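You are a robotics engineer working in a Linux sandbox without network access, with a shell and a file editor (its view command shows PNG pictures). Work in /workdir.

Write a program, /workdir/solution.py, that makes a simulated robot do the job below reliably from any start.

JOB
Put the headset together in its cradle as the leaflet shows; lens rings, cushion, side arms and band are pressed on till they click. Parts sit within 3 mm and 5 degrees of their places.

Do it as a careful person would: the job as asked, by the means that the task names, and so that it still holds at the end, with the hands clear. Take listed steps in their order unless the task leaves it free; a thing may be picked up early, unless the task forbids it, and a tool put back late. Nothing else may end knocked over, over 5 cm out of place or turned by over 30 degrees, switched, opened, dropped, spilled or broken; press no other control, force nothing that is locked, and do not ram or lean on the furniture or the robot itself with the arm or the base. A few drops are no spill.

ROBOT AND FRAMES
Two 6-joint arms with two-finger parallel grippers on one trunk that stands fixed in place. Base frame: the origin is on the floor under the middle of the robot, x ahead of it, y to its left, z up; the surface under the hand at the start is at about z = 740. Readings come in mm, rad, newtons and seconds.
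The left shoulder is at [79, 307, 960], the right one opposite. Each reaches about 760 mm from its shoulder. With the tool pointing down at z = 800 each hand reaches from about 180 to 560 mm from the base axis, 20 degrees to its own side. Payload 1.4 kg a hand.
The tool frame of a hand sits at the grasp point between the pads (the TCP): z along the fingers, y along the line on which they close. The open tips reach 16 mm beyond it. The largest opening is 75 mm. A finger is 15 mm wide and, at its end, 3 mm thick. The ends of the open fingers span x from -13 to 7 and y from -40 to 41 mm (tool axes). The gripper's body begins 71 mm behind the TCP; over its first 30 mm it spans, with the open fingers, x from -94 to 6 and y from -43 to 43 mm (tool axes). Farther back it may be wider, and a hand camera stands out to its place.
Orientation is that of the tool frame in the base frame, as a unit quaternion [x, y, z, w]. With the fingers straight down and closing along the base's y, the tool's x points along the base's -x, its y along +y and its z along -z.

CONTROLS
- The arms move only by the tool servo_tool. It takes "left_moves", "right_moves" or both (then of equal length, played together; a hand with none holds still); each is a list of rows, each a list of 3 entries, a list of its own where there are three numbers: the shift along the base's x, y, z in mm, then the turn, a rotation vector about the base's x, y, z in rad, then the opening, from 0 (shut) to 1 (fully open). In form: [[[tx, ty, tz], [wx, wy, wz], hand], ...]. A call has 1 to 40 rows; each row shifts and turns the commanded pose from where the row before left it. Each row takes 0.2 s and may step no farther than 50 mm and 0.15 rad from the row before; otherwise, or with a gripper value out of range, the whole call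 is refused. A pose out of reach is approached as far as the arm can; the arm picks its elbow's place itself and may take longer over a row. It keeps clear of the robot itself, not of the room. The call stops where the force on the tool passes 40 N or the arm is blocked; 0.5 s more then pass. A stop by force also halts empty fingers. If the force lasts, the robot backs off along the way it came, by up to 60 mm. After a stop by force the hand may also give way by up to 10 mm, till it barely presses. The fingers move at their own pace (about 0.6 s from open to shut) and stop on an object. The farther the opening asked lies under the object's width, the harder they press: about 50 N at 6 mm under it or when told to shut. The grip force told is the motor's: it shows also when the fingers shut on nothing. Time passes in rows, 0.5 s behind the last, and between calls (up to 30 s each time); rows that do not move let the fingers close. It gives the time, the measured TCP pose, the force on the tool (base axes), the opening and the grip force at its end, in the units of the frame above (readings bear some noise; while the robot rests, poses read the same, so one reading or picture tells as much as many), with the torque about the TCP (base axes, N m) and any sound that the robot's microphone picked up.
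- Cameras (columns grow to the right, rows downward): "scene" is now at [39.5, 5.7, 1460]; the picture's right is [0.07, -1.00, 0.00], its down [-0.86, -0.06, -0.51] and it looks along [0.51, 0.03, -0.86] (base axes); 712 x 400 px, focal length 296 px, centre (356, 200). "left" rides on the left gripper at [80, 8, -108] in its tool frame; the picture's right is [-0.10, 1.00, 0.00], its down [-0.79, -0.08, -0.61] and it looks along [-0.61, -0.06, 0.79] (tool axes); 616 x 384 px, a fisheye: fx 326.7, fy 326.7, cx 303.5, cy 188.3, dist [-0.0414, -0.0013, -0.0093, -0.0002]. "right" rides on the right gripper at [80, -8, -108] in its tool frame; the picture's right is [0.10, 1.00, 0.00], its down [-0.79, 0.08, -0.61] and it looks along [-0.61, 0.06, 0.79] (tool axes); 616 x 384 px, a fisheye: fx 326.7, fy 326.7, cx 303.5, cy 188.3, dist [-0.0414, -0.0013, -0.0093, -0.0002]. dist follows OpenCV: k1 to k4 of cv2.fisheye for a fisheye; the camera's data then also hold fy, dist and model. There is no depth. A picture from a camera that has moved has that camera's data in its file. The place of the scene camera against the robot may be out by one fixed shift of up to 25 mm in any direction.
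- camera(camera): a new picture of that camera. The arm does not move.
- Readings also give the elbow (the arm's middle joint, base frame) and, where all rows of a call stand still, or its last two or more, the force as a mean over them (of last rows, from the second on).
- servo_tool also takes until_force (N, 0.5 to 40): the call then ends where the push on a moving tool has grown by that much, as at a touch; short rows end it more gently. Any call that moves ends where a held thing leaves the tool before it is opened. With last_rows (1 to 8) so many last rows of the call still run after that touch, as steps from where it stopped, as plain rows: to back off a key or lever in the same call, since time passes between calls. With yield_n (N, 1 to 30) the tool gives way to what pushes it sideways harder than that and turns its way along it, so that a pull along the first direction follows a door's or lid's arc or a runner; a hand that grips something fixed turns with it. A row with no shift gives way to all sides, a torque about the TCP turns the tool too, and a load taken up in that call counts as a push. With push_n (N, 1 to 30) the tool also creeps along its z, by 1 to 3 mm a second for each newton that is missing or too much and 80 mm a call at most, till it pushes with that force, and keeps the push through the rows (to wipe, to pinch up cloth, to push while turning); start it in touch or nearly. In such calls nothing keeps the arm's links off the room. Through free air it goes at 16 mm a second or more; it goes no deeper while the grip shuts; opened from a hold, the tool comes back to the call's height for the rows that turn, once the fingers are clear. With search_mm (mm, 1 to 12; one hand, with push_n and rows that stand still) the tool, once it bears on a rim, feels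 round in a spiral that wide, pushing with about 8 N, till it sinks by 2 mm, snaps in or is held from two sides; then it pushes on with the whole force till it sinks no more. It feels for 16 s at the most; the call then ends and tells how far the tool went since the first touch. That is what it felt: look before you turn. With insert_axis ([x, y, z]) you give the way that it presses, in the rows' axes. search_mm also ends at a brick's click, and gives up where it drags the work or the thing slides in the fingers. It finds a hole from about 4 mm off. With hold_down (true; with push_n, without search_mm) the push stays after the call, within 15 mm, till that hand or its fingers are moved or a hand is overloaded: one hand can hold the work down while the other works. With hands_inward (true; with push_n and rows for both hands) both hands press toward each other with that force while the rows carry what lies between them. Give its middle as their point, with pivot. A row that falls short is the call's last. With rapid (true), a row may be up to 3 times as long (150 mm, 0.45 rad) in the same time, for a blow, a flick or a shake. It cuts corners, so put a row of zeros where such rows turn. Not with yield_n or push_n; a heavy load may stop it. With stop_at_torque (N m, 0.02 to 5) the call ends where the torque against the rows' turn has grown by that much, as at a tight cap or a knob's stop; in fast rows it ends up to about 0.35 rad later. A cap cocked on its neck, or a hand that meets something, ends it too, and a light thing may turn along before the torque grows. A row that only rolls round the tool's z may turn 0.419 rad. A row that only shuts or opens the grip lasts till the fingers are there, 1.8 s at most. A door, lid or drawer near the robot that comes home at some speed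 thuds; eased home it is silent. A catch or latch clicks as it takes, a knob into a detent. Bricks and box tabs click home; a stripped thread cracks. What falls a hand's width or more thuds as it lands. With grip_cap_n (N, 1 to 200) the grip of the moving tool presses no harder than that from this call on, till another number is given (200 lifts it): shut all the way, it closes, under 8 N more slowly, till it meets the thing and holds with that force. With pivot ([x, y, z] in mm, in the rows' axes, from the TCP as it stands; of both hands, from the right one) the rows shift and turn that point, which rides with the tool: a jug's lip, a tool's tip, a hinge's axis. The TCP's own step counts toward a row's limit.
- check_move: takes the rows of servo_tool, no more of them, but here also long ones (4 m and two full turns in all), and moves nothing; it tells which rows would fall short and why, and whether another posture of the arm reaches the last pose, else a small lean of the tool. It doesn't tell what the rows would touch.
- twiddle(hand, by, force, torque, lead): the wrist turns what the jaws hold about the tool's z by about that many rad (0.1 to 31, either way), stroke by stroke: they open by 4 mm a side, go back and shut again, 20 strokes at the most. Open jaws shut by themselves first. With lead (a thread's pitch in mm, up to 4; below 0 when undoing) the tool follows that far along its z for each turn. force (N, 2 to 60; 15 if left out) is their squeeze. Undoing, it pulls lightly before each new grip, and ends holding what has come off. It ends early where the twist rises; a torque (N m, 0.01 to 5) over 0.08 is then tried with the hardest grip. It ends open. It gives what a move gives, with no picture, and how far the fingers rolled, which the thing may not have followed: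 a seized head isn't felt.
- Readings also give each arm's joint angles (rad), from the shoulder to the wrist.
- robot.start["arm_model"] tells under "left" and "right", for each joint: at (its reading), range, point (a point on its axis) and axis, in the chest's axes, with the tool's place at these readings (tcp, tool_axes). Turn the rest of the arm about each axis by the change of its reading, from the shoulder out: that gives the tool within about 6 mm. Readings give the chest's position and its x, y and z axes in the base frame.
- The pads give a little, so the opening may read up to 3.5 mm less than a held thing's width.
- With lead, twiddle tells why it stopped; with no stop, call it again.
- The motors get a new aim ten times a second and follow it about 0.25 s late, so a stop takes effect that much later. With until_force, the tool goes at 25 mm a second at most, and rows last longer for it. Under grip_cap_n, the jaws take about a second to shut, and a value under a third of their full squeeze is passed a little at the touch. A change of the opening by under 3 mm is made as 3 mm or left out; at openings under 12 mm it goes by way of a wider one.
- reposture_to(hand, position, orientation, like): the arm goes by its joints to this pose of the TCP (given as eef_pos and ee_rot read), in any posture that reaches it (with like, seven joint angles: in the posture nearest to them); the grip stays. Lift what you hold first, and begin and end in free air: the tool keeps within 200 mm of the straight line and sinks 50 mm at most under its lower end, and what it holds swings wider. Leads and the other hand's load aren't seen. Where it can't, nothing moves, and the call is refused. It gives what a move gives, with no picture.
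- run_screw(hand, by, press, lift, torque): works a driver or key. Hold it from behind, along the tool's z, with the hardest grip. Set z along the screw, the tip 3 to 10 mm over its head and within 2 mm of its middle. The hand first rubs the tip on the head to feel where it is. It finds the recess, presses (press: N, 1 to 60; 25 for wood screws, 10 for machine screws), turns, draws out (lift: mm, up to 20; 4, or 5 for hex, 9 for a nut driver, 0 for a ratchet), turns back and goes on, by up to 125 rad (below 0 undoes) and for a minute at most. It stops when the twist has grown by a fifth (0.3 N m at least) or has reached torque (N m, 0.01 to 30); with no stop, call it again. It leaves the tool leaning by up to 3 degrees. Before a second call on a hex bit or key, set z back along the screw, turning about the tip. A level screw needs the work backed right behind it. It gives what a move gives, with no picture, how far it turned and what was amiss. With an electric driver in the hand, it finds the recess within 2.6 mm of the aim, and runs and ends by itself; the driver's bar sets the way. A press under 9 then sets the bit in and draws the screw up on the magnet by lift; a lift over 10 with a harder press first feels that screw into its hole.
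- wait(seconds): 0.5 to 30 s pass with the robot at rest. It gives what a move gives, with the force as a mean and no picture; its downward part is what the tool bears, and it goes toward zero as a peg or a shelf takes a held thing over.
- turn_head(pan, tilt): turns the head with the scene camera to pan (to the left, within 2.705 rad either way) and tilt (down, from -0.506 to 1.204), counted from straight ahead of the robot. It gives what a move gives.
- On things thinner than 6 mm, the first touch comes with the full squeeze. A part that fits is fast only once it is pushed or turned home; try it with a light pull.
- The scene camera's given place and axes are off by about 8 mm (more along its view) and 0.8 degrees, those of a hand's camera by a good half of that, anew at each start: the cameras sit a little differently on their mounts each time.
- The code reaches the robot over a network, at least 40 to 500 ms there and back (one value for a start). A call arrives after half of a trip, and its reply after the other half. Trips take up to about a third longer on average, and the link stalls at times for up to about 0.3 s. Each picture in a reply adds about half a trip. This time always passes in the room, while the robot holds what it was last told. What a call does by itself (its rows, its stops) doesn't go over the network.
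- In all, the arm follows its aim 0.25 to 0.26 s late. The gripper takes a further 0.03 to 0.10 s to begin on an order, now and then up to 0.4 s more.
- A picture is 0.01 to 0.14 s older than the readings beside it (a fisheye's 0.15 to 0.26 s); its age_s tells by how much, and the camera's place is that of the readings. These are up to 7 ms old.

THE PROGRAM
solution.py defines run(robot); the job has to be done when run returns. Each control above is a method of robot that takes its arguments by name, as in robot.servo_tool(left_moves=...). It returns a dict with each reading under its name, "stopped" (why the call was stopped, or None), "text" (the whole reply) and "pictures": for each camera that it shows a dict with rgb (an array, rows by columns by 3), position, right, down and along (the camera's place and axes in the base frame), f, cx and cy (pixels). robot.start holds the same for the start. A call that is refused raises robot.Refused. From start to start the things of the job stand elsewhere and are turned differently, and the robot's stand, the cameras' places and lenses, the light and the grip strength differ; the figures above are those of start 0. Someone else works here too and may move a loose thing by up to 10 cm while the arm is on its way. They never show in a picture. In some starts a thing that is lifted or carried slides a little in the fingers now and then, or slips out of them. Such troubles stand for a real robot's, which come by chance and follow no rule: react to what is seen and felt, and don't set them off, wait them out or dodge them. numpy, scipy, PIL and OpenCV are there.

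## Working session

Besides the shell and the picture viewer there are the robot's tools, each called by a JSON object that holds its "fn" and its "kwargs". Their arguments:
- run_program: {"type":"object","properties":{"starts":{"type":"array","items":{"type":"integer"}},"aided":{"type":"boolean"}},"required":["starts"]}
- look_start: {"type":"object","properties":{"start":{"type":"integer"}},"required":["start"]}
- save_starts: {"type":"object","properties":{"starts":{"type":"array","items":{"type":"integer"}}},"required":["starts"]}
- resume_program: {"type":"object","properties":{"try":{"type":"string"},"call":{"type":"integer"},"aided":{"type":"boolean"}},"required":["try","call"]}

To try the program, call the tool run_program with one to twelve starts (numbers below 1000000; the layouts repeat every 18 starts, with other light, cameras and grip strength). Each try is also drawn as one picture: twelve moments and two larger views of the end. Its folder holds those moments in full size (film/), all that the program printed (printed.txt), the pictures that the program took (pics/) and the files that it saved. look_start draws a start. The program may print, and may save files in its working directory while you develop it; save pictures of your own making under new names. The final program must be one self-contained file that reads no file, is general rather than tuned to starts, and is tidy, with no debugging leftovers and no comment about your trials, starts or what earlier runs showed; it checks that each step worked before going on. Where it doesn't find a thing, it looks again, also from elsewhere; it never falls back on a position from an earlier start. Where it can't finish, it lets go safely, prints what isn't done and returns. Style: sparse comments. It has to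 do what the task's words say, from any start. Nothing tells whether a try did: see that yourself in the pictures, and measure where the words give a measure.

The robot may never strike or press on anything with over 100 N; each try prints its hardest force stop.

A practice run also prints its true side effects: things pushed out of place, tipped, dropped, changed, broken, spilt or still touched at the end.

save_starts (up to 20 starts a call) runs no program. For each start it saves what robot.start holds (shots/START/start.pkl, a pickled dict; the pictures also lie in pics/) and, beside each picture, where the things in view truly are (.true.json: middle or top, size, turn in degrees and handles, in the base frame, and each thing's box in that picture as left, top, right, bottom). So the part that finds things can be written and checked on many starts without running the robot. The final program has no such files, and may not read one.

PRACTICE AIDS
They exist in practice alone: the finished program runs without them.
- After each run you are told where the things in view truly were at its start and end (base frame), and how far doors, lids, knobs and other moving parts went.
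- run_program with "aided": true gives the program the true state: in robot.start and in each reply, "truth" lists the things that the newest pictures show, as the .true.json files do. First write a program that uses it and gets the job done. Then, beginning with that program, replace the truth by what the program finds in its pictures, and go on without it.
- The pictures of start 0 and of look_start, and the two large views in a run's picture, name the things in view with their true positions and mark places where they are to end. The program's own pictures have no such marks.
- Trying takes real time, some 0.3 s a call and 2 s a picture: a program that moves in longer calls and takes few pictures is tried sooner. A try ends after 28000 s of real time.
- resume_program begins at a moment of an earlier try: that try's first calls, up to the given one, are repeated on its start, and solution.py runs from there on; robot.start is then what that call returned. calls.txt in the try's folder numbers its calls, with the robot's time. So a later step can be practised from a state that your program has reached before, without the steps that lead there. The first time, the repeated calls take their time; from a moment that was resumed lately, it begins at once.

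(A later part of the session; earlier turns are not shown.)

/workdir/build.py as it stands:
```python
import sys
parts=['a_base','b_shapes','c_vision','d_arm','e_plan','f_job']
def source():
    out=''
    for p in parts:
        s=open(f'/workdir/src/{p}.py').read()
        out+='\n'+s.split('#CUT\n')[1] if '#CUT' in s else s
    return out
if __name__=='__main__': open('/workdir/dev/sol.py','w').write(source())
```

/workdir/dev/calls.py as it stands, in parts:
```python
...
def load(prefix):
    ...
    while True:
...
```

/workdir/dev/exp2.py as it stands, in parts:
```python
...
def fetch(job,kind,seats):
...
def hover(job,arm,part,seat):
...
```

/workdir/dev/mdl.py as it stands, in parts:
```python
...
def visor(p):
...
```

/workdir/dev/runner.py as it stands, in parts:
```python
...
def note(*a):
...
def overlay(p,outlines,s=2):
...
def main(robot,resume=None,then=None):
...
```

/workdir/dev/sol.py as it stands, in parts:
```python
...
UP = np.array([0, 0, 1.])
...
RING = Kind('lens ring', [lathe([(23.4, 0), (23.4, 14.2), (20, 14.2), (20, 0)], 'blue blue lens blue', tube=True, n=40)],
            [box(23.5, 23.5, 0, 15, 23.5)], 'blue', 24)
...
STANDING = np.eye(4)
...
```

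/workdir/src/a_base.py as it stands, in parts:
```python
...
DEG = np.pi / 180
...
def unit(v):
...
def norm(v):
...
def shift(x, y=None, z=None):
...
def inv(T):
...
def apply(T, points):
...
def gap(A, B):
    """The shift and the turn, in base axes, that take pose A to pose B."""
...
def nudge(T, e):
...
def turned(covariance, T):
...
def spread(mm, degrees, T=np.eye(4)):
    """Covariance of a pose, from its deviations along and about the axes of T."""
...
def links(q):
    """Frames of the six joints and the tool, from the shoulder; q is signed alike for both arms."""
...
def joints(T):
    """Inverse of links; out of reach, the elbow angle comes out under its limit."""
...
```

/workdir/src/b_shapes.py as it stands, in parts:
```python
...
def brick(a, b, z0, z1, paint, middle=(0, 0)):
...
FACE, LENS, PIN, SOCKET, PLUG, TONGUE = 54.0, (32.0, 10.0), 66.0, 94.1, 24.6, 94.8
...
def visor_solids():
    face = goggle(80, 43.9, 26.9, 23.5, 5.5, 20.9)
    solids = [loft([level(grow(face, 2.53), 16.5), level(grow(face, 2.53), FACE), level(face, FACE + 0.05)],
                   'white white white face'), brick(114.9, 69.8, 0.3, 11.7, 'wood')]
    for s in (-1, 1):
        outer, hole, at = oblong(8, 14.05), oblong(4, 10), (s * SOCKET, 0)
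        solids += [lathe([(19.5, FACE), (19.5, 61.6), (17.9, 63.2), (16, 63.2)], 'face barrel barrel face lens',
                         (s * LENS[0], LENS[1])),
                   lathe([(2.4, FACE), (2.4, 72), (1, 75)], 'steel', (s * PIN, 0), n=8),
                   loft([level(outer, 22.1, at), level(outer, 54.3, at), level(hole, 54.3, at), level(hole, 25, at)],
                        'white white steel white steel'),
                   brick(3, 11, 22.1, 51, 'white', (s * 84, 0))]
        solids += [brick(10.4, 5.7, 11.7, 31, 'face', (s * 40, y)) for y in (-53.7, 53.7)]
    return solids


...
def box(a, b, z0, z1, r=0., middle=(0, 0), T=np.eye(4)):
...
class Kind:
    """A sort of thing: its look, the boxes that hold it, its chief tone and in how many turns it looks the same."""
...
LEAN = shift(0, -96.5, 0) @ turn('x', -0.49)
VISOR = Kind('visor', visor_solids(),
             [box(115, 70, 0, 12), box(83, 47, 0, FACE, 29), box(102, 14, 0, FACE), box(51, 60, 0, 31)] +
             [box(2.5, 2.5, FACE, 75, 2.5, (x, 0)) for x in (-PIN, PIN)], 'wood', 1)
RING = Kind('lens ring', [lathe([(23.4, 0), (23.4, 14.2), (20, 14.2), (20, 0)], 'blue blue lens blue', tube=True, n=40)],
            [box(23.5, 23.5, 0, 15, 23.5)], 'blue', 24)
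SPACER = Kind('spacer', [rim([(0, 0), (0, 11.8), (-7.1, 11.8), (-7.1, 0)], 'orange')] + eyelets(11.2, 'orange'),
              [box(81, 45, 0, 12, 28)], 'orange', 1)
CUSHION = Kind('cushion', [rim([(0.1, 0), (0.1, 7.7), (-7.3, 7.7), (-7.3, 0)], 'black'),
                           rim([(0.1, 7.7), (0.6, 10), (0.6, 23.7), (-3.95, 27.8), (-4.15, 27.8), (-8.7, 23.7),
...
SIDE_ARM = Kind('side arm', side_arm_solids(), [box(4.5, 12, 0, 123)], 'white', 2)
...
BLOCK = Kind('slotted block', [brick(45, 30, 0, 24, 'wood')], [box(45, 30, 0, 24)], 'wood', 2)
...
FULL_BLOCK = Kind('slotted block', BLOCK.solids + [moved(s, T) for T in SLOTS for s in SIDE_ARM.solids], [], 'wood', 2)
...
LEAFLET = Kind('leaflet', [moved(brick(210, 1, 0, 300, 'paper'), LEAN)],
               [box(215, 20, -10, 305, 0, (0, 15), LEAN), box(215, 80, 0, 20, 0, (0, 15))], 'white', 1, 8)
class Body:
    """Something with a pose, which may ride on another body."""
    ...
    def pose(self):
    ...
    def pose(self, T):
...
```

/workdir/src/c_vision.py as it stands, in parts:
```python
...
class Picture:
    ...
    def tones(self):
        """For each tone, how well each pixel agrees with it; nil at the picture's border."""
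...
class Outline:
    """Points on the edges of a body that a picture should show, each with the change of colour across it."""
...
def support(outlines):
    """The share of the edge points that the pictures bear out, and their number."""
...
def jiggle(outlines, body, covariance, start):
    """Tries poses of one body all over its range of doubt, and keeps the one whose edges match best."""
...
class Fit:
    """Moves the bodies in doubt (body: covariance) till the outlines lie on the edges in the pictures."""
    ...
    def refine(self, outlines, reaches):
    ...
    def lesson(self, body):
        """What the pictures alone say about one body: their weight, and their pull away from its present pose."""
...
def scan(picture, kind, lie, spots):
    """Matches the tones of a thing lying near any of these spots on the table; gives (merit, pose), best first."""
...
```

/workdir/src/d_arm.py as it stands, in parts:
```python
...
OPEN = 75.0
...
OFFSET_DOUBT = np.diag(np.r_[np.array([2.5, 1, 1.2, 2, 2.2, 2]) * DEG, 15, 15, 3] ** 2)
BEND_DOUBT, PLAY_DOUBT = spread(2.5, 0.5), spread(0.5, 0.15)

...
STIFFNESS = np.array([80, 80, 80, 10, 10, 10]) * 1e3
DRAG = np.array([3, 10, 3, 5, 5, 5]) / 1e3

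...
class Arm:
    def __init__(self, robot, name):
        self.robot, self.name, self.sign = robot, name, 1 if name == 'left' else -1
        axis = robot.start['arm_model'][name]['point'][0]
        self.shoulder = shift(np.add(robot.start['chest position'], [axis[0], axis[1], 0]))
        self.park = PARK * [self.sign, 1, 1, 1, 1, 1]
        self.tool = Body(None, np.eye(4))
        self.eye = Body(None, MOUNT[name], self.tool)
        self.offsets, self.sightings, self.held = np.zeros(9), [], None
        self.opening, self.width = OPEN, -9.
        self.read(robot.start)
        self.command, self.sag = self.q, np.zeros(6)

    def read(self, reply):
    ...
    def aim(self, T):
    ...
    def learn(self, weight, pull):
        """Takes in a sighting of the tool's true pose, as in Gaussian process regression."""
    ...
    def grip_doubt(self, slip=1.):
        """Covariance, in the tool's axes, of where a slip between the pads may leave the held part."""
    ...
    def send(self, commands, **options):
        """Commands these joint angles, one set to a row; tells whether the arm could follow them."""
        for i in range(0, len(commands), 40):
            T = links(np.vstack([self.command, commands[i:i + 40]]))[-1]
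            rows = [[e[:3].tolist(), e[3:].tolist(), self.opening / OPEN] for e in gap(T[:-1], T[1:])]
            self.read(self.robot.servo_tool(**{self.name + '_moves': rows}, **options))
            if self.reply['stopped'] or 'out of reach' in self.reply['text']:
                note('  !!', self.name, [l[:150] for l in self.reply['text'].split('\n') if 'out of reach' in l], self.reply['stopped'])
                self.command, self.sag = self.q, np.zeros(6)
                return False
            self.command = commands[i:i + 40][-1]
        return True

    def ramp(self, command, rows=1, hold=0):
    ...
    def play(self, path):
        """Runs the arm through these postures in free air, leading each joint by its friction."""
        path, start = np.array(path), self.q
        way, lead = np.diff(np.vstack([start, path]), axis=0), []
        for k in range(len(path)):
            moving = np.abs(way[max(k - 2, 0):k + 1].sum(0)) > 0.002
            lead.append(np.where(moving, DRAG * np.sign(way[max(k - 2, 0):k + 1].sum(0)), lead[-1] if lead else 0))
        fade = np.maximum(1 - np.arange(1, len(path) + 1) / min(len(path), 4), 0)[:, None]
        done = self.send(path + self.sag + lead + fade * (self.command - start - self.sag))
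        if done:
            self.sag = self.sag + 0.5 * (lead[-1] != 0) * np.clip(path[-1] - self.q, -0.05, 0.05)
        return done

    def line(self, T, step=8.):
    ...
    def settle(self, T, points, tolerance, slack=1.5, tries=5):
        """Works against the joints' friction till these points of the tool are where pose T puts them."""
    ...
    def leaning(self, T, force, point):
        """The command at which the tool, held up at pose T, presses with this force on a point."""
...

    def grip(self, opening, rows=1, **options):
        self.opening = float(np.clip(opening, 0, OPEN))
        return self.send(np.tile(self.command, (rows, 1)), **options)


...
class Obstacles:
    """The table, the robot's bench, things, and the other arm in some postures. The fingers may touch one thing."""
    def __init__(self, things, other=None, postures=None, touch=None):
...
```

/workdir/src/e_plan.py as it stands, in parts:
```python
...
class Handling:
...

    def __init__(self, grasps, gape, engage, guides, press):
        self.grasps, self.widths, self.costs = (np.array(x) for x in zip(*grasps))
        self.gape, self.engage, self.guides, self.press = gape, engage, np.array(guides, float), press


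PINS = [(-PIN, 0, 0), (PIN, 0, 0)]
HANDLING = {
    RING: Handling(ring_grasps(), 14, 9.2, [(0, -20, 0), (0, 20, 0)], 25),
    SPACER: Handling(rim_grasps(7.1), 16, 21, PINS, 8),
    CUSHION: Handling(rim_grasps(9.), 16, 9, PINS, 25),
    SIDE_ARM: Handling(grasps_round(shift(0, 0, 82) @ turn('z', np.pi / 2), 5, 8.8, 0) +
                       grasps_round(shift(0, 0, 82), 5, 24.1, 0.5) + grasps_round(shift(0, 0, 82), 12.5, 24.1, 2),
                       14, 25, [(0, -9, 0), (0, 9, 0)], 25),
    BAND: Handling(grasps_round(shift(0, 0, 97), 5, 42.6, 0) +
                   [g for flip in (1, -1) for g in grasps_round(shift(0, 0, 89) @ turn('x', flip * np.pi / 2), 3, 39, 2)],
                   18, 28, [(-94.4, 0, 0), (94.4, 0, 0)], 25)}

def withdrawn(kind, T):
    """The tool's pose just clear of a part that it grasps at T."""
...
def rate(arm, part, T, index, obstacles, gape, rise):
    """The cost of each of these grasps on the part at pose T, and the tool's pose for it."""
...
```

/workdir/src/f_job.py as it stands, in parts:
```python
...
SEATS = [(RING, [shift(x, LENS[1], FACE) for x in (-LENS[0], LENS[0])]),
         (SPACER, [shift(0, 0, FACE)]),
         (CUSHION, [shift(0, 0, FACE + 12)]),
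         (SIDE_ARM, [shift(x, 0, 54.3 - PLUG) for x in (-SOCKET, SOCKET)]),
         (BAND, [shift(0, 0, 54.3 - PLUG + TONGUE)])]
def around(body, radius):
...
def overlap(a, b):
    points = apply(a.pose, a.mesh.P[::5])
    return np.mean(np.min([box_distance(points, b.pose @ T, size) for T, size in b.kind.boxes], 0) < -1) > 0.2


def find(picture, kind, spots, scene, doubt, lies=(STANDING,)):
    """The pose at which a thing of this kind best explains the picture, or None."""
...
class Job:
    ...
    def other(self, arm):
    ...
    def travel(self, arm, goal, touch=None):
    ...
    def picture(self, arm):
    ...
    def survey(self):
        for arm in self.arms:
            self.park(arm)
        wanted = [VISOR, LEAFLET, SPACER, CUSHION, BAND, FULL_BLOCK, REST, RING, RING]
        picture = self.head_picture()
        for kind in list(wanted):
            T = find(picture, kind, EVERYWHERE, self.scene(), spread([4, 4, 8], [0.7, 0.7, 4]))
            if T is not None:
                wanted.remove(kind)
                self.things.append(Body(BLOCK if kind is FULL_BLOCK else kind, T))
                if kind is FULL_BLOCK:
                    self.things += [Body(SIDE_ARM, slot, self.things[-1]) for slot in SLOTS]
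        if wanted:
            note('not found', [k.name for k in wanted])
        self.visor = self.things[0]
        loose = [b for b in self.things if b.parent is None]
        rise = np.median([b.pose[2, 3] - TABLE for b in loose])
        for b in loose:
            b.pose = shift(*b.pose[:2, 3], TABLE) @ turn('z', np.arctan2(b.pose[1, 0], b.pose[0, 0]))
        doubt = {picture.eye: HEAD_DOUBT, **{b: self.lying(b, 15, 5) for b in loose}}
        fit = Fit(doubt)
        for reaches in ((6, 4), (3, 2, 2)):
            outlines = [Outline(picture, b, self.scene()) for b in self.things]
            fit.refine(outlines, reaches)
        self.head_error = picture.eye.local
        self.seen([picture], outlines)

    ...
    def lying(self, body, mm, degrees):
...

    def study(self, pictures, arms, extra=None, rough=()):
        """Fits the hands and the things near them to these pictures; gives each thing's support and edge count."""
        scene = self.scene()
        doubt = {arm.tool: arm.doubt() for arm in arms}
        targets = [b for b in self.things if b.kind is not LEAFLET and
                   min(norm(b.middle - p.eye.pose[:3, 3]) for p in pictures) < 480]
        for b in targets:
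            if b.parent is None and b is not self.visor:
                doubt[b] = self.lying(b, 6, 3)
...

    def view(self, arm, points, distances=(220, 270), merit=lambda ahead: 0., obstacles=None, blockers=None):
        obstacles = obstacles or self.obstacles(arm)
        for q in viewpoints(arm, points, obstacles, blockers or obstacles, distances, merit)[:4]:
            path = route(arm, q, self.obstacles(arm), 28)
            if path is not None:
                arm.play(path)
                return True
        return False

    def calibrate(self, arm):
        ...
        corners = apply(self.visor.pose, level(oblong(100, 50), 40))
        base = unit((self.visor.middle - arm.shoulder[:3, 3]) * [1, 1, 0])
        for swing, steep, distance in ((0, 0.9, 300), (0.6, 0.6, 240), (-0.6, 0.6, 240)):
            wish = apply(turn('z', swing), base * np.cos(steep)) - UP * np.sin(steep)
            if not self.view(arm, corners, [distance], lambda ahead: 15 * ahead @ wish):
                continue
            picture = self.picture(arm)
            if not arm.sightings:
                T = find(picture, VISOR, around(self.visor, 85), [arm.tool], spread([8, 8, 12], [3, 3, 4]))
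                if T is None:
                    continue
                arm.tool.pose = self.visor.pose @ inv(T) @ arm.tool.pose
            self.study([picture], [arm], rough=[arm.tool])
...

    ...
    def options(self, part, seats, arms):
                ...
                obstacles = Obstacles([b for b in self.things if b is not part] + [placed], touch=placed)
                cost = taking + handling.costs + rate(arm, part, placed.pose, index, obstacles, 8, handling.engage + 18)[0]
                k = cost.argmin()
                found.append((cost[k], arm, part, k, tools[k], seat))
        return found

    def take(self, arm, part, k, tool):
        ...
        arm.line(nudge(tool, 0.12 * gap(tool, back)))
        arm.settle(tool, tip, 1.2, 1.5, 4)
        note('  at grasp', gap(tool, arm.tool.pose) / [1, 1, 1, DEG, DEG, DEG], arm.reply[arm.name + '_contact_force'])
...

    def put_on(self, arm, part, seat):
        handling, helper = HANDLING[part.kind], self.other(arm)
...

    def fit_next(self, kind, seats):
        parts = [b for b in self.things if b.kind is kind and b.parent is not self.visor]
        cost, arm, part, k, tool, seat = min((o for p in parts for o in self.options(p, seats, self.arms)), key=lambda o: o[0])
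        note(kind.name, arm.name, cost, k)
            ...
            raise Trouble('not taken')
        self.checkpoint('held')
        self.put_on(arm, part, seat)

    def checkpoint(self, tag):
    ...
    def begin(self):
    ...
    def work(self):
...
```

```bash
cd /workdir && python3 - <<'E'
p='/workdir/src/b_shapes.py'; s=open(p).read()
s=s.replace("""                   'white white white face'), brick(114.9, 69.8, 0.3, 11.7, 'wood')]""","""                   'white white white face')]""")
s=s.replace("""        solids += [brick(10.4, 5.7, 11.7, 31, 'face', (s * 40, y)) for y in (-53.7, 53.7)]
""","")
a=s.index("VISOR = Kind("); b=s.index("RING = Kind(")
s=s[:a]+'''VISOR = Kind('visor', visor_solids(),
             [box(83, 47, 0, FACE, 29), box(102, 14, 0, FACE)] + [box(2.5, 2.5, FACE, 75, 2.5, (x, 0)) for x in (-PIN, PIN)],
             'white', 1)
CRADLE = Kind('cradle', [brick(114.9, 69.8, 0.3, 11.7, 'wood')] +
              [brick(10.4, 5.7, 11.7, 31, 'face', (x, y)) for x in (-40, 40) for y in (-53.7, 53.7)],
              [box(115, 70, 0, 12), box(51, 60, 0, 31)], 'wood', 1)
FULL_CRADLE = Kind('cradle', CRADLE.solids + VISOR.solids, [], 'wood', 1)
'''+s[b:]
open(p,'w').write(s)
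p='/workdir/src/f_job.py'; s=open(p).read()
s=s.replace("wanted = [VISOR, LEAFLET,","wanted = [FULL_CRADLE, LEAFLET,")
s=s.replace('''                self.things.append(Body(BLOCK if kind is FULL_BLOCK else kind, T))
''','''                self.things.append(Body({FULL_BLOCK: BLOCK, FULL_CRADLE: CRADLE}.get(kind, kind), T))
                if kind is FULL_CRADLE:
                    self.things.append(Body(VISOR, np.eye(4), self.things[-1]))
''')
s=s.replace("self.visor = self.things[0]","self.cradle, self.visor = self.things[:2]")
s=s.replace("T = find(picture, VISOR, around","T = find(picture, FULL_CRADLE, around")
a=s.index("    def study("); b=s.index("    def view(")
s=s[:a]+'''    def study(self, pictures, arms, extra=None, rough=(), loaded=None):
        """Fits the hands and the things near them to these pictures; gives each thing's support and edge count."""
        scene = self.scene()
        doubt = {arm.tool: arm.doubt() + (arm is loaded) * spread(3, 0.8) for arm in arms}
        targets = [b for b in self.things if b.kind is not LEAFLET and
                   min(norm(b.middle - p.eye.pose[:3, 3]) for p in pictures) < 480]
        for b in targets:
            if b is self.visor:
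                doubt[b] = spread([0.5, 0.5, 0.05], [0.03, 0.03, 0.3])
            elif b.parent is None and b is not self.cradle:
                doubt[b] = self.lying(b, 6, 3)
            elif b.parent and b.parent.kind is BLOCK:
                doubt[b] = spread(0.4, [0.8, 0.8, 1.5])
        holders = [arm for arm in self.arms if arm.held in targets]
        for arm in holders:
            doubt[arm.held] = turned(arm.held_doubt + arm.grip_doubt(0.15), arm.tool.pose)
        doubt.update(extra or {})
        before = {b: b.local for b in doubt}
        for body in rough:
            seen = [body] if body.kind else [self.visor, self.cradle]
            jiggle([Outline(p, b, scene) for p in pictures for b in seen if body.kind or p.eye.parent is body],
                   body, doubt[body], body.pose)
        fit = Fit(doubt)
        for reaches in ((7, 5, 4), (3, 2, 2)):
            outlines = [Outline(p, b, scene) for p in pictures for b in targets]
            fit.refine(outlines, reaches)
            if reaches[0] > 3:
                targets = [b for b in targets if support([o for o in outlines if o.body is b])[0] > 0.35]
        result = {b: support([o for o in outlines if o.body is b]) for b in self.things}
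        self.seen(pictures, outlines)
        for b in doubt:
            if b.kind and result[b][0] < 0.55:
                b.local = before[b]
        for arm in holders:
            if result[arm.held][0] >= 0.55:
                arm.held_doubt = turned(fit.doubt(arm.held), inv(arm.tool.pose))
        for arm in arms:
            if arm is not loaded:
                arm.learn(*fit.lesson(arm.tool))
        note('  study', {b.kind.name[:6]: (round(s, 2), n) for b, (s, n) in result.items() if n and (b.parent or b is self.cradle)},
             *[gap(before[a.tool], a.tool.pose) / [1, 1, 1, DEG, DEG, DEG] for a in arms])
        return result

'''+s[b:]
s=s.replace("54.3 - PLUG","30.4")
open(p,'w').write(s)
p='/workdir/src/d_arm.py'; s=open(p).read()
s=s.replace("spread(2.5, 0.5), spread(0.5, 0.15)","spread(2.5, 0.5), spread(0.9, 0.2)")
open(p,'w').write(s)
E
python3 build.py; cat > dev/exp5.py <<'E'
import runner,sol
from exp3 import *
def run(robot):
    def go(rec):
        job=Job(rec); job.begin(); job.checkpoint('begun')
        hover(job,*fetch(job,SIDE_ARM,dict(SEATS)[SIDE_ARM]))
        arm,part,goal,arms=job.x; H=HANDLING[part.kind]; top=54.3-30.4
        at=lambda off,h: shift(*off,top+h)@job.visor.pose@inv(V0)@goal@inv(part.local)
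        V0=job.visor.pose
        now=lambda: gap(job.visor.pose@inv(V0)@goal,part.pose)/D-[0,0,top,0,0,0]
        for off in [(0,0),(0,0),(0,1),(0,2),(0,3),(0,-1),(0,-2),(0,-3),(1.5,0),(3,0),(4.5,0),(-1.5,0),(-3,0),(-4.5,0)]:
            arm.line(at(off,12),4); arm.line(at(off,3),2)
            job.study([job.picture(a) for a in arms],arms); a=now()
            arm.line(at(off,-9),2); b=now()
            job.study([job.picture(a) for a in arms],arms,loaded=arm,rough=[arm.tool])
            note('peck',off,'before',a[:3],'read',b[:3],'seen',now(),arm.reply[arm.name+'_contact_force'])
            arm.sag=sag.copy() if 'sag' in dir() else arm.sag
    sol.run=go; runner.main(robot)
E
python3 - <<'E'
p='/workdir/dev/exp5.py'; s=open(p).read()
s=s.replace("arm.line(at(off,-9),2); b=now()","sag=arm.sag; arm.line(at(off,-9),2); b=now(); arm.sag=sag").replace("            arm.sag=sag.copy() if 'sag' in dir() else arm.sag\n","")
open(p,'w').write(s)
E
sed -i 's/exp4/exp5/g' solution.py
```

```text
(no output)
```

{"fn": "run_program", "kwargs": {"starts": [2]}}

```text
start 2: the program ran to its end; ended at 255 s after 143 calls; force stops 0; side effects: loan arm is still touched; picture: runs/016_start2/film.png
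truly, at the start (base frame, mm): spacer frame middle [568.0, 189.0, 746.0], turned -175.0 degrees; lens ring middle [360.0, 39.0, 747.0], turned 110.0 degrees; side arm middle [358.0, -235.0, 807.0], turned 23.0 degrees; lens ring middle [561.0, -260.0, 747.0], turned -85.0 degrees; side arm middle [400.0, -217.0, 807.0], turned 23.0 degrees; face cushion middle [572.0, 365.0, 754.0], turned -1.0 degrees; battery band middle [511.0, -438.0, 794.0], turned 88.0 degrees; slotted block middle [379.0, -226.0, 752.0], turned 23.0 degrees; band rest middle [540.0, -377.0, 751.0], turned 20.0 degrees; headset visor middle [500.0, 20.0, 783.0], turned -90.0 degrees
truly, at the end (base frame, mm): spacer frame middle [568.0, 189.0, 746.0], turned -175.0 degrees; lens ring middle [360.0, 39.0, 747.0], turned 110.0 degrees; side arm middle [357.0, -236.0, 807.0], turned 24.0 degrees; lens ring middle [561.0, -260.0, 747.0], turned -85.0 degrees; side arm middle [495.0, -74.0, 856.0], turned 90.0 degrees; face cushion middle [572.0, 365.0, 754.0], turned -1.0 degrees; battery band middle [511.0, -438.0, 794.0], turned 88.0 degrees; headset visor middle [499.0, 19.0, 783.0], turned -90.0 degrees; slotted block middle [378.0, -227.0, 752.0], turned 24.0 degrees; leaflet middle [796.0, 117.0, 873.0], turned -95.0 degrees; band rest middle [540.0, -377.0, 751.0], turned 20.0 degrees
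```

```bash
cd /workdir && ./nt 016 22 "settle|find|study"
```

```text
[22] == checkpoint begun 65s real, 11s cpu
[22] side arm right 2.36 22
[32] at grasp [0.4 -0.2 -1.2 -0.1 -0.1 0. ] [3.5, 3.1, -0.6]
[33] width 8.10 8.80 60.00 [0.6 -0.8 -1.2 -0.1 -0.1 -0.1]
[34] lifted 8.10 None
[34] goal 1.03 0.45
[36] watching True [-0.3 0.3 1.8 0.4 -0.8 -1.2]
[39] seen [1.8 0.1 72.3 0. -0.3 -0. ] in hand [-2.1 -0.3 0.4 0.1 -0.2 -0.2] [0.4 0.3 0.5 0.5 0.5 0.8] mid [1.4 -94.1 164.3]
[45] seen [0.5 0.1 28.5 0.1 -0.1 -0.3] in hand [-2.1 0. 0.4 0.1 -0.2 0.3] [0.4 0.3 0.3 0.5 0.4 0.7] mid [0.2 -94.5 120.4]
[45] == checkpoint hover 120s real, 13s cpu
[52] peck (0, 0) before [3.1 0.8 7.3] read [1. 0.3 -6.7] seen [0.2 0.4 -7.4 0.2 -0.2 -0.3] [1.8, 1.2, 1.7]
[59] peck (0, 0) before [2.6 1.2 7. ] read [3.5 2.2 -0.6] seen [3.8 2.4 -0.1 0.5 -0.6 0.1] [-1.5, 0.5, 4.3]
[66] peck (0, 1) before [3.5 1.7 6.4] read [3.8 1.6 -0.2] seen [3.8 1.7 -0. 0.3 -0.7 0.1] [-3.0, -2.9, 4.4]
[73] peck (0, 2) before [4.1 2.2 8.4] read [3.8 3.3 -0.1] seen [3.9 2. -0.1 0.3 -0.5 -0.3] [1.3, 1.1, 4.8]
[80] peck (0, 3) before [1.4 1.6 3.6] read [2.8 3.7 -0.2] seen [3.3 2.9 0.1 0.3 -0.6 -0.3] [0.5, 0.3, 5.7]
[87] peck (0, -1) before [1.9 2.9 4.8] read [2.8 3.3 0.5] seen [2.3 3. 0.1 0.5 -0.7 0.1] [0.0, 0.3, 3.2]
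[94] peck (0, -2) before [4. 0.1 6.3] read [2.7 0.7 0.4] seen [3.9 -0. -0.1 0.4 -1.4 0.2] [-3.0, -1.4, 2.7]
[101] peck (0, -3) before [3.3 -1.3 9.4] read [2.9 -1.9 -1.3] seen [3.1 -1.4 -0.1 0.4 -0.9 -0. ] [-2.6, -1.2, 6.3]
[108] peck (1.5, 0) before [1.5 -2.4 4.5] read [5.7 2.4 -0.4] seen [6.5 0.8 -0.1 0.3 -0.8 -0.3] [-0.3, 0.1, 3.0]
[115] peck (3, 0) before [5. 0.2 5.8] read [5.9 1. -1.2] seen [6.7 1.2 -0.1 0.3 -0.9 -0.1] [1.6, 1.8, 5.4]
[122] peck (4.5, 0) before [5.8 2.1 5.7] read [6.4 3.1 -0.5] seen [6.8 2.6 -0. 0.4 -0.6 0. ] [0.6, 0.3, 5.4]
[129] peck (-1.5, 0) before [0.7 1. 5.9] read [-0.8 -0.2 -8.6] seen [-0.1 0.4 -8.2 0.1 0. 0.4] [-2.8, -2.2, -1.2]
[136] peck (-3, 0) before [0.3 -0.2 5.8] read [-1.8 0. -6.2] seen [-0.1 0.5 -5.3 0.3 -0.7 0. ] [-0.4, -0.5, 1.9]
[143] peck (-4.5, 0) before [-2.8 1.5 5.6] read [-2.9 1. -1.1] seen [-2.6 1.8 0.1 0.3 -0.7 -0. ] [-0.3, 1.5, 6.7]
[143] end 378s real, 27s cpu
```

```bash
cd /workdir && cat > dev/lag.py <<'E'
import sys; sys.path.insert(0,'/workdir/dev')
from calls import *; from sol import *; from plot import *
def series(prefix,name):
    C=load(prefix); st=C[0]
    class R: start=st
    arm=Arm(R,name); cmd=links(arm.q)[-1]; out=[]
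    for i,(n,kw,r) in enumerate(C[1:],1):
        if n!='servo_tool' or name+'_moves' not in kw: continue
        Q=[joints(cmd)]; q0=arm.q
        for row in kw[name+'_moves']: cmd=nudge(cmd,np.r_[row[0],row[1]]); Q.append(joints(cmd))
        arm.read(r); out.append((i,np.array(Q),q0,arm.q,r[name+'_contact_force']))
        if r['stopped'] or 'out of reach' in r['text']: print('reset',i); cmd=links(arm.q)[-1]
    return out
if __name__=='__main__':
    for i,Q,q0,q,F in series(sys.argv[1],sys.argv[2]):
        if int(sys.argv[3])<=i<=int(sys.argv[4]): print(i,len(Q)-1,'dcmd',((Q[-1]-Q[0])*1000).round().astype(int),'dq',((q-q0)*1000).round().astype(int),'lag',((Q[-1]-q)*1000).round().astype(int),round(F[2]))
E
python3 dev/lag.py 016 right 14 100 | sed -e 's/  */ /g'
```

```text
14 14 dcmd [1201 293 67 -355 14 101] dq [1187 287 61 -345 14 101] lag [ 1 4 8 -7 3 8] 2
16 13 dcmd [ 661 442 -442 -230 101 -607] dq [ 660 436 -426 -233 98 -595] lag [ 1 10 -7 -4 6 -5] -1
18 8 dcmd [-136 187 -54 -176 303 660] dq [-133 194 -65 -174 302 645] lag [-2 3 4 -6 7 10] -1
20 11 dcmd [ 354 -85 74 -5 -777 -922] dq [ 347 -65 72 -11 -760 -907] lag [ 5 -16 5 0 -10 -5] 0
22 26 dcmd [-2078 -843 357 768 357 771] dq [-2068 -853 352 770 342 759] lag [-6 -6 11 -2 5 6] 0
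23 22 dcmd [1227 148 531 -804 463 1009] dq [1220 141 534 -806 461 1007] lag [2 1 7 0 7 8] 1
25 33 dcmd [ 546 397 -436 310 -988 -2611] dq [ 543 389 -422 317 -968 -2599] lag [ 5 9 -7 -7 -13 -4] 0
26 1 dcmd [0 0 0 0 0 0] dq [ 0 2 0 -1 0 0] lag [ 5 7 -7 -6 -13 -4] 0
28 1 dcmd [ 2 17 -16 18 -7 4] dq [ 5 10 -9 3 -13 4] lag [ 2 14 -14 9 -7 -4] -1
29 1 dcmd [-4 4 -5 0 6 -5] dq [ -3 9 -12 5 0 -5] lag [ 1 8 -7 4 -1 -4] 0
30 6 dcmd [ -74 53 109 -209 -1 91] dq [ -67 56 89 -190 -1 78] lag [ -6 6 13 -15 -1 8] 1
31 2 dcmd [-11 8 19 -32 0 12] dq [ -8 10 16 -33 0 11] lag [ -8 4 16 -14 -1 10] 2
32 1 dcmd [ -2 -22 5 -2 0 1] dq [ -4 -1 12 -10 0 3] lag [ -7 -17 9 -6 -1 8] -1
33 1 dcmd [0 0 0 0 0 0] dq [-2 0 0 0 0 0] lag [ -5 -17 9 -6 -1 8] 0
34 7 dcmd [ 1 -53 -61 118 -2 -4] dq [ 0 -56 -44 106 0 2] lag [ -3 -14 -8 6 -3 1] -1
35 19 dcmd [ 150 236 -569 -121 274 1074] dq [ 145 216 -569 -117 261 1068] lag [ 2 6 -8 1 10 7] -1
37 1 dcmd [ 1 -9 -1 12 4 -5] dq [ 0 0 -3 5 9 0] lag [ 3 -3 -6 8 5 2] 0
40 6 dcmd [ -4 37 129 -157 -3 -1] dq [ 2 21 119 -145 -2 0] lag [-2 14 4 -4 4 1] 1
41 1 dcmd [0 4 2 4 5 0] dq [-2 5 5 0 2 0] lag [ 0 12 1 0 7 1] 1
42 1 dcmd [ 0 1 -9 3 -4 0] dq [-1 4 -4 6 0 0] lag [ 1 9 -4 -3 3 1] -1
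43 1 dcmd [ 0 -10 9 -9 0 0] dq [ 1 -2 7 -14 0 0] lag [ 0 1 -2 2 3 1] 0
46 2 dcmd [ 0 -19 -22 34 0 12] dq [ 0 0 -15 31 0 7] lag [ -1 -17 -9 5 3 6] -2
47 3 dcmd [ 0 15 27 -44 0 -6] dq [ -1 2 8 -31 0 0] lag [ 0 -5 10 -8 3 0] 1
50 9 dcmd [ -2 24 38 -48 4 4] dq [ 0 7 46 -53 2 0] lag [-2 12 2 -3 5 4] 2
53 5 dcmd [ 0 -41 -57 81 -1 11] dq [ -2 -18 -39 68 3 10] lag [ 1 -11 -16 10 1 5] -2
54 4 dcmd [ 0 30 21 -38 0 -6] dq [ 2 6 2 -22 0 -1] lag [-2 13 3 -6 1 0] 0
57 9 dcmd [ 1 13 34 -41 -3 -15] dq [ 0 7 21 -32 -1 -7] lag [ 0 19 16 -16 -1 -9] 4
60 4 dcmd [ 5 -40 -59 82 -5 1] dq [ 3 -4 -31 60 0 -7] lag [ 2 -17 -11 7 -6 -1] -1
61 3 dcmd [ -3 15 26 -41 -1 12] dq [ -5 2 5 -27 0 8] lag [ 3 -4 9 -7 -7 3] 1
64 8 dcmd [ -2 23 35 -44 6 -7] dq [ 0 2 26 -33 -2 -1] lag [ 1 17 18 -17 0 -2] 4
67 4 dcmd [ 5 -40 -60 83 -1 -5] dq [ 3 -9 -26 58 0 -4] lag [ 3 -14 -15 8 0 -3] -1
68 3 dcmd [ -3 29 22 -40 0 6] dq [ -1 2 2 -26 0 0] lag [ 1 12 5 -6 -1 3] 1
71 9 dcmd [ 2 18 29 -39 -1 -1] dq [ 3 12 15 -25 -2 0] lag [ 0 18 19 -19 1 1] 5
74 4 dcmd [ 5 -41 -57 81 0 0] dq [ 2 -4 -35 63 0 -2] lag [ 3 -20 -3 -1 0 3] -1
75 3 dcmd [ -3 15 30 -45 0 0] dq [ 0 2 16 -33 0 0] lag [ 1 -7 11 -13 0 3] 0
78 7 dcmd [ 2 22 31 -45 1 0] dq [ 2 0 19 -30 0 0] lag [ 1 15 23 -28 1 3] 6
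81 4 dcmd [-11 -49 -45 77 9 13] dq [ -7 -12 -21 53 2 9] lag [ -3 -22 -1 -3 8 7] -2
82 3 dcmd [ 3 26 28 -43 2 -4] dq [ 3 2 20 -41 5 2] lag [-3 2 6 -5 4 1] 1
85 8 dcmd [ -2 14 31 -38 -6 0] dq [ 0 0 20 -27 -2 -4] lag [ -5 15 17 -16 1 5] 3
88 4 dcmd [ -4 -45 -52 79 1 8] dq [ -3 -7 -33 64 0 2] lag [ -6 -23 -2 -1 2 10] -2
89 4 dcmd [ -2 27 27 -42 0 2] dq [ -6 0 11 -30 0 4] lag [ -1 5 15 -13 2 8] 1
92 8 dcmd [-1 26 4 -9 3 -9] dq [ 2 8 10 -13 0 -2] lag [-5 22 8 -9 5 1] 3
95 4 dcmd [ -4 -32 -61 89 6 2] dq [ -5 -1 -54 82 7 2] lag [-4 -9 1 -2 4 2] -2
96 4 dcmd [ 2 18 28 -42 -6 0] dq [ 0 5 2 -20 0 0] lag [ -2 5 27 -24 -1 2] 2
99 10 dcmd [ 1 15 36 -46 3 3] dq [ -2 2 42 -49 2 0] lag [ 1 18 21 -20 0 4] 6
```

```bash
cd /workdir && python3 - <<'E'
import sys; sys.path.insert(0,'/workdir/dev')
from calls import load
C=load('015')
print([ (k,r[k]) for n,kw,r in C[1:] if 'heard' in r['text'] for k in r if 'heard' in k or 'sound' in k])
p='/workdir/src/d_arm.py'; s=open(p).read()
s=s.replace("DRAG = np.array([3, 10, 3, 5, 5, 5]) / 1e3","DRAG = np.array([3, 11, 8, 7, 6, 6]) / 1e3")
s=s.replace("self.sag + 0.5 * (lead[-1] != 0)","self.sag + 0.4 * (lead[-1] != 0)")
s=s.replace('''            if self.reply['stopped'] or 'out''','''            self.snaps += self.reply['text'].count('snap')
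            if 'heard' in self.reply['text']: note('  heard', self.reply['heard'])
            if self.reply['stopped'] or 'out''')
s=s.replace("self.opening, self.width = OPEN, -9.","self.opening, self.width, self.snaps = OPEN, -9., 0")
s=s.replace('''    def grip(self, opening''','''    def rock(self, size):
        """Rocks the wrist about its command, which frees a part that binds."""
        t = np.arange(1, 13)[:, None] * np.pi / 6
        return self.send(self.command + size * (np.sin(2 * t) * [0, 0, 0, 1, 0, 0] + np.sin(t) * [0, 0, 0, 0, 0.8, 0]))

    def grip(self, opening''')
open(p,'w').write(s)

p='/workdir/src/e_plan.py'; s=open(p).read()
s=s.replace('''    def __init__(self, grasps, gape, engage, guides, press):''','''    def __init__(self, grasps, gape, engage, hover, guides, snaps):''')
s=s.replace("self.gape, self.engage, self.guides, self.press = gape, engage, np.array(guides, float), press","self.gape, self.engage, self.hover, self.guides, self.snaps = gape, engage, hover, np.array(guides, float), snaps")
s=s.replace("14, 9.2, [(0, -20, 0), (0, 20, 0)], 25)","14, 9.2, 30, [(0, 0, 0)], 1)")
s=s.replace("16, 21, PINS, 8)","16, 21, 38, PINS, 0)").replace("16, 9, PINS, 25)","16, 9, 26, PINS, 1)")
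s=s.replace("14, 25, [(0, -9, 0), (0, 9, 0)], 25)","14, 23.9, 68, [(0, -9, 0), (0, 9, 0)], 1)")
s=s.replace("18, 28, [(-94.4, 0, 0), (94.4, 0, 0)], 25)","18, 28, 44, [(-94.4, 0, 0), (94.4, 0, 0)], 1)")
open(p,'w').write(s)

p='/workdir/src/f_job.py'; s=open(p).read()
s=s.replace('''                cost = taking + handling.costs + rate(arm, part, placed.pose, index, obstacles, 8, handling.engage + 18)[0]
                k = cost.argmin()
                found.append((cost[k], arm, part, k, tools[k], seat))''','''                putting, goals = rate(arm, part, placed.pose, index, obstacles, 8, handling.hover)
                cost = taking + handling.costs + putting
                k = cost.argmin()
                found.append((cost[k], arm, part, k, tools[k], seat, goals[k]))''')
s=s.replace("cost, arm, part, k, tool, seat = min","cost, arm, part, k, tool, seat, aim = min")
s=s.replace("self.put_on(arm, part, seat)","self.put_on(arm, part, seat, aim)").replace("        self.checkpoint('held')\n","        self.x = arm, part, seat, aim\n        self.checkpoint('held')\n")
s=s.replace("arm.settle(tool, tip, 1.2, 1.5, 4)","arm.settle(tool, tip, 1.5, 1.5, 4)")
a=s.index("    def put_on("); b=s.index("    def fit_next(")
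s=s[:a]+'''    def put_on(self, arm, part, seat, aim):
        handling, helper = HANDLING[part.kind], self.other(arm)
        seat = min(seat @ part.kind.alike, key=lambda T: norm(gap(self.visor.pose @ T @ inv(part.local), aim)[3:]))
        rest = [b for b in self.things if b is not part]

        def goal():
            return self.visor.pose @ seat

        def above(height):
            return shift(0, 0, height) @ goal() @ inv(part.local)

        def miss():
            return gap(goal(), part.pose)

        def look(**options):
            result = self.study([self.picture(a) for a in arms], arms, **options)
            note('   seen', miss() / [1, 1, 1, DEG, DEG, DEG], result[part], gap(self.expected, part.local) / [1, 1, 1, DEG, DEG, DEG] if arm.held else '')

        postures = [arm.aim(T) for T in (above(handling.hover), above(0), withdrawn(part.kind, above(0)))]
        self.travel(arm, postures[0])
        own = unit(goal()[:3, 3] - apply(above(handling.engage), arm.eye.local[:3, 3]))
        marks = np.vstack([apply(shift(0, 0, h) @ goal(), handling.guides)
                           for h in (handling.engage + 4, handling.hover, handling.hover + 0.4 * part.mesh.V[:, 2].max())])
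        watching = self.view(helper, marks, (220, 260, 300, 340, 380), lambda ahead: 3 * norm(np.cross(ahead, own)) + 2 * ahead[:, 2],
                             Obstacles(self.things, arm, postures), Obstacles(rest, arm, postures[:2]))
        note('  watching', watching, helper.eye.pose[:3, 3] - goal()[:3, 3])
        arms = [arm, helper] if watching else [arm]
        look(rough=[helper.tool, part] if watching else [part])
        guides = apply(part.local, handling.guides)
        arm.line(above(handling.engage + 6), 5)
        arm.settle(above(handling.engage + 6), guides, 1.5, 3, 3)
        look()
        arm.settle(above(handling.engage + 4), guides, 1.5, 2.5, 3)
        sag, offset = arm.sag, np.zeros(6)
        arm.line(above(handling.engage - 3), 2)
        arm.sag = sag

        def lean(height, force, rows=2):
            T = nudge(shift(0, 0, height) @ goal(), offset)
            arm.ramp(arm.leaning(T @ inv(part.local), -force * UP, T[:3, 3]), rows)
            note('   lean', height, force, miss() / [1, 1, 1, DEG, DEG, DEG], arm.reply[arm.name + '_contact_force'])

        for step in range(14):
            lean(handling.engage - 3, 3)
            look(loaded=arm)
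            if apply(inv(self.visor.pose) @ part.pose, handling.guides)[:, 2].max() < seat[2, 3] + handling.engage - 2:
                break
            e = miss() * [1, 1, 0, 1, 1, 1]
            offset = np.clip(offset - e - np.r_[unit(e[:2]), 0, 0, 0, 0], -np.r_[10, 10, 0, .05, .05, .05], np.r_[10, 10, 0, .05, .05, .05])
        offset *= 0.3
        height = miss()[2]
        while height > 0:
            height = max(height - 7, 0)
            lean(height, 3, 3)
        arm.rock(0.02)
        look(loaded=arm)
        if handling.snaps:
            arm.snaps = 0
            for force in (10, 15, 20, 25, 30):
                lean(0, force)
                arm.rock(0.03)
                if arm.snaps >= handling.snaps:
                    break
            look(loaded=arm, rough=[arm.tool])
        lean(0, 0, 5)
        look(loaded=arm, rough=[arm.tool])
        arm.grip(arm.width + 8)
        note('  opened', miss() / [1, 1, 1, DEG, DEG, DEG])
        arm.held = None
        part.parent, part.local = self.visor, seat
        arm.line(withdrawn(part.kind, arm.tool.pose), 6)
        look(extra={part: spread(2, 2)}, rough=[part])

'''+s[b:]
open(p,'w').write(s)
E
python3 build.py; cat > solution.py <<'E'
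import sys; sys.path.insert(0,'/workdir/dev')
import runner
def run(robot): runner.main(robot,'/workdir/runs/016_start2/ck/022.pkl',lambda job:([setattr(a,'snaps',0) for a in job.arms],job.work()))
E
```

```text
[('heard', 'snap')]
```

{"fn": "resume_program", "kwargs": {"try": "016_start2", "call": 22}}

```text
start 2: the program ran to its end; ended at 70 s after 2 calls; force stops 0; side effects: none; picture: runs/017_start2/film.png
truly, at the start (base frame, mm): spacer frame middle [568.0, 189.0, 746.0], turned -175.0 degrees; lens ring middle [360.0, 39.0, 747.0], turned 110.0 degrees; side arm middle [358.0, -235.0, 807.0], turned 23.0 degrees; lens ring middle [561.0, -260.0, 747.0], turned -85.0 degrees; side arm middle [400.0, -217.0, 807.0], turned 23.0 degrees; face cushion middle [572.0, 365.0, 754.0], turned -1.0 degrees; battery band middle [511.0, -438.0, 794.0], turned 88.0 degrees; slotted block middle [379.0, -226.0, 752.0], turned 23.0 degrees; band rest middle [540.0, -377.0, 751.0], turned 20.0 degrees; headset visor middle [500.0, 20.0, 783.0], turned -90.0 degrees
truly, at the end (base frame, mm): spacer frame middle [568.0, 189.0, 746.0], turned -175.0 degrees; lens ring middle [360.0, 39.0, 747.0], turned 110.0 degrees; side arm middle [358.0, -235.0, 807.0], turned 23.0 degrees; lens ring middle [561.0, -260.0, 747.0], turned -85.0 degrees; side arm middle [400.0, -217.0, 807.0], turned 23.0 degrees; face cushion middle [572.0, 365.0, 754.0], turned -1.0 degrees; battery band middle [511.0, -438.0, 794.0], turned 88.0 degrees; headset visor middle [500.0, 20.0, 783.0], turned -90.0 degrees; slotted block middle [379.0, -226.0, 752.0], turned 23.0 degrees; leaflet middle [796.0, 117.0, 873.0], turned -95.0 degrees
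           ~~~~^^^^^^^^^^^^^^^^^^
  File "solution.py", line 3, in <lambda>
    def run(robot): runner.main(robot,'/workdir/runs/016_start2/ck/022.pkl',lambda job:([setattr(a,'snaps',0) for a in job.arms],job.work()))
                                                                                                                                 ~~~~~~~~^^
  File "/workdir/dev/sol.py", line 1376, in work
    self.fit_next(kind, self.free(kind, seats))
    ~~~~~~~~~~~~~^^^^^^^^^^^^^^^^^^^^^^^^^^^^^^
  File "/workdir/dev/sol.py", line 1352, in fit_next
    raise Trouble('lost')
sol.Trouble: lost
```

```bash
cd /workdir && W=150 ./nt 017 22 "settle|find|study|lifted|at grasp" | sed -e 's/(\(0\.[0-9][0-9]\)[0-9]*,/(\1/' | head -150
```

```text
[22] == checkpoint next 44s real, 0s cpu
[22] lens ring left 4.23 9
[24] Traceback (most recent call last):
 File "/workdir/dev/runner.py", line 47, in main
 if resume: then(load(resume,rec))
 ~~~~^^^^^^^^^^^^^^^^^^
 File "solution.py", line 3, in <lambda>
 def run(robot): runner.main(robot,/workdir/runs/016_start2/ck/022.pkl,lambda job:([setattr(a,snaps,0) for a in job.arms],job.work()))
 ~~~~~~~~^^
 File "/workdir/dev/sol.py", line 1376, in work
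 self.fit_next(kind, self.free(kind, seats))
 ~~~~~~~~~~~~~^^^^^^^^^^^^^^^^^^^^^^^^^^^^^^
 File "/workdir/dev/sol.py", line 1352, in fit_next
 raise Trouble(lost)
sol.Trouble: lost

[24] end 51s real, 1s cpu
```

```bash
cd /workdir && ./nt 017 22 "settle" | head -8; python3 dev/ov.py 017 0.7 1 24
```

```text
[22] == checkpoint next 44s real, 0s cpu
[22] lens ring left 4.23 9
[24] find lens ring 0.56 0.16 86 [354.5 27.6 734.1]
[24] Traceback (most recent call last):
 File "/workdir/dev/runner.py", line 47, in main
 if resume: then(load(resume,rec))
 ~~~~^^^^^^^^^^^^^^^^^^
 File "solution.py", line 3, in <lambda>Traceback (most recent call last):
  File "/workdir/dev/ov.py", line 6, in <module>
    H=max(i.shape[0] for i in ims); W=max(i.shape[1] for i in ims)
ValueError: max() iterable argument is empty
```

View /workdir/pics/s.png

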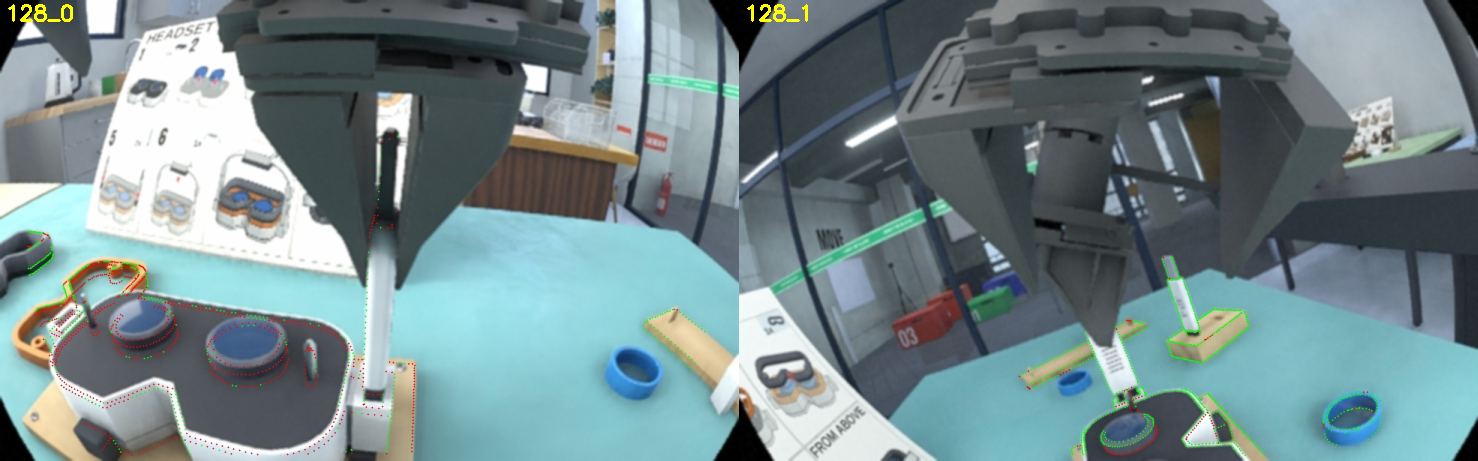

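```bash
cd /workdir && cat > dev/t6.py <<'E'
import sys; sys.path.insert(0,'/workdir/dev')
import runner,sol; from sol import *; from calls import load
sol.note=print
job=runner.load('/workdir/runs/016_start2/ck/022.pkl',None); C=load('017')
arm=job.arms[0]; arm.read(C[1][2]); p=Picture(C[2][2]['pictures']['left'],arm.eye)
ring=min((b for b in job.things if b.kind is RING),key=lambda b:b.pose[0,3]); print(ring.pose[:3,3],arm.eye.pose[:3,3])
print([(round(m,2),T[:3,3]) for m,T in scan(p,RING,STANDING,around(ring,130))])
im=runner.overlay(p,[Outline(p,b,job.scene()) for b in job.things],1)
t=(p.tones()[[5,0,2]].transpose(1,2,0)*255).astype(np.uint8)[::-1,::-1]
cv2.imwrite('/workdir/pics/s.png',np.hstack([im,t])[...,::-1])
E
python3 dev/t6.py
```

```text
[350.   50.6 740. ] [283.6 173.2 914.9]
[(0.79, array([348.5,  49.6, 740. ])), (0.56, array([359. ,  22.6, 740. ])), (0.52, array([332. ,  32.6, 740. ])), (0.46, array([364.5,  68.6, 740. ])), (0.42, array([332. ,  86.1, 740. ]))]
```

View /workdir/pics/s.png

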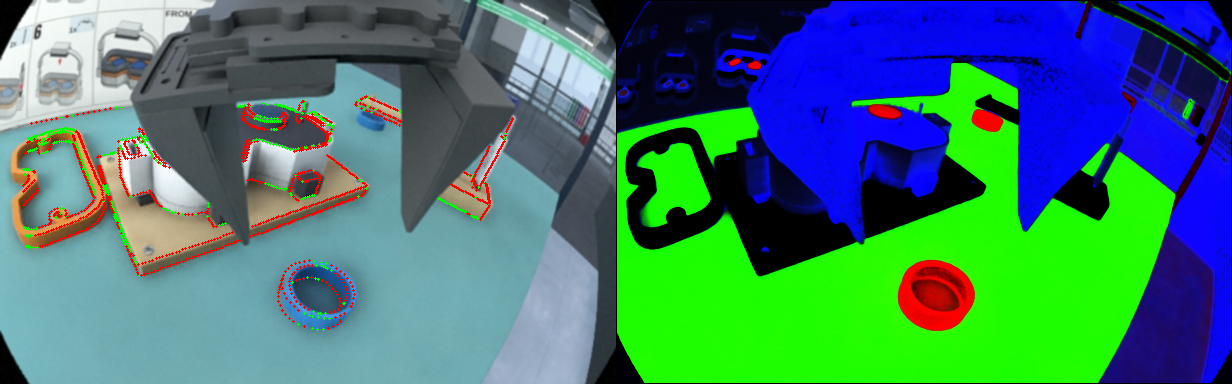

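```bash
cd /workdir && sed -i 's/for T, size in b.kind.boxes\], 0) < -1) > 0.2/for T, size in b.kind.boxes], 0) < 1) > 0.25/' src/f_job.py && python3 build.py && cat > solution.py <<'E'
import sys; sys.path.insert(0,'/workdir/dev')
import runner
def run(robot): runner.main(robot)
E
cat > nv <<'E'
#!/bin/bash
W=${W:-150} /workdir/nt $1 ${2:-0} "${3:-settle|find|study|lifted|at grasp|checkpoint}" | sed -e 's/(\([01]\.[0-9][0-9]\)[0-9]*,/(\1/' -e 's/\. / /g' -e 's/\.\]/]/g' -e 's/\.00//g'
E
chmod +x nv
```

```text
(no output)
```

{"fn": "run_program", "kwargs": {"starts": [2]}}

```text
start 2: the program ran to its end; ended at 755 s after 391 calls; force stops 0; side effects: none; picture: runs/018_start2/film.png
truly, at the start (base frame, mm): spacer frame middle [568.0, 189.0, 746.0], turned -175.0 degrees; lens ring middle [360.0, 39.0, 747.0], turned 110.0 degrees; side arm middle [358.0, -235.0, 807.0], turned 23.0 degrees; lens ring middle [561.0, -260.0, 747.0], turned -85.0 degrees; side arm middle [400.0, -217.0, 807.0], turned 23.0 degrees; face cushion middle [572.0, 365.0, 754.0], turned -1.0 degrees; battery band middle [511.0, -438.0, 794.0], turned 88.0 degrees; slotted block middle [379.0, -226.0, 752.0], turned 23.0 degrees; band rest middle [540.0, -377.0, 751.0], turned 20.0 degrees; headset visor middle [500.0, 20.0, 783.0], turned -90.0 degrees
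truly, at the end (base frame, mm): spacer frame middle [499.0, 21.0, 800.0], turned -90.0 degrees; lens ring middle [509.0, 52.0, 802.0], turned 108.0 degrees; side arm middle [555.0, -75.0, 756.0], turned -175.0 degrees; lens ring middle [509.0, -12.0, 802.0], turned -49.0 degrees; side arm middle [499.0, 115.0, 832.0], turned 91.0 degrees; face cushion middle [499.0, 20.0, 820.0], turned -90.0 degrees; battery band middle [699.0, 9.0, 795.0], turned -95.0 degrees
```

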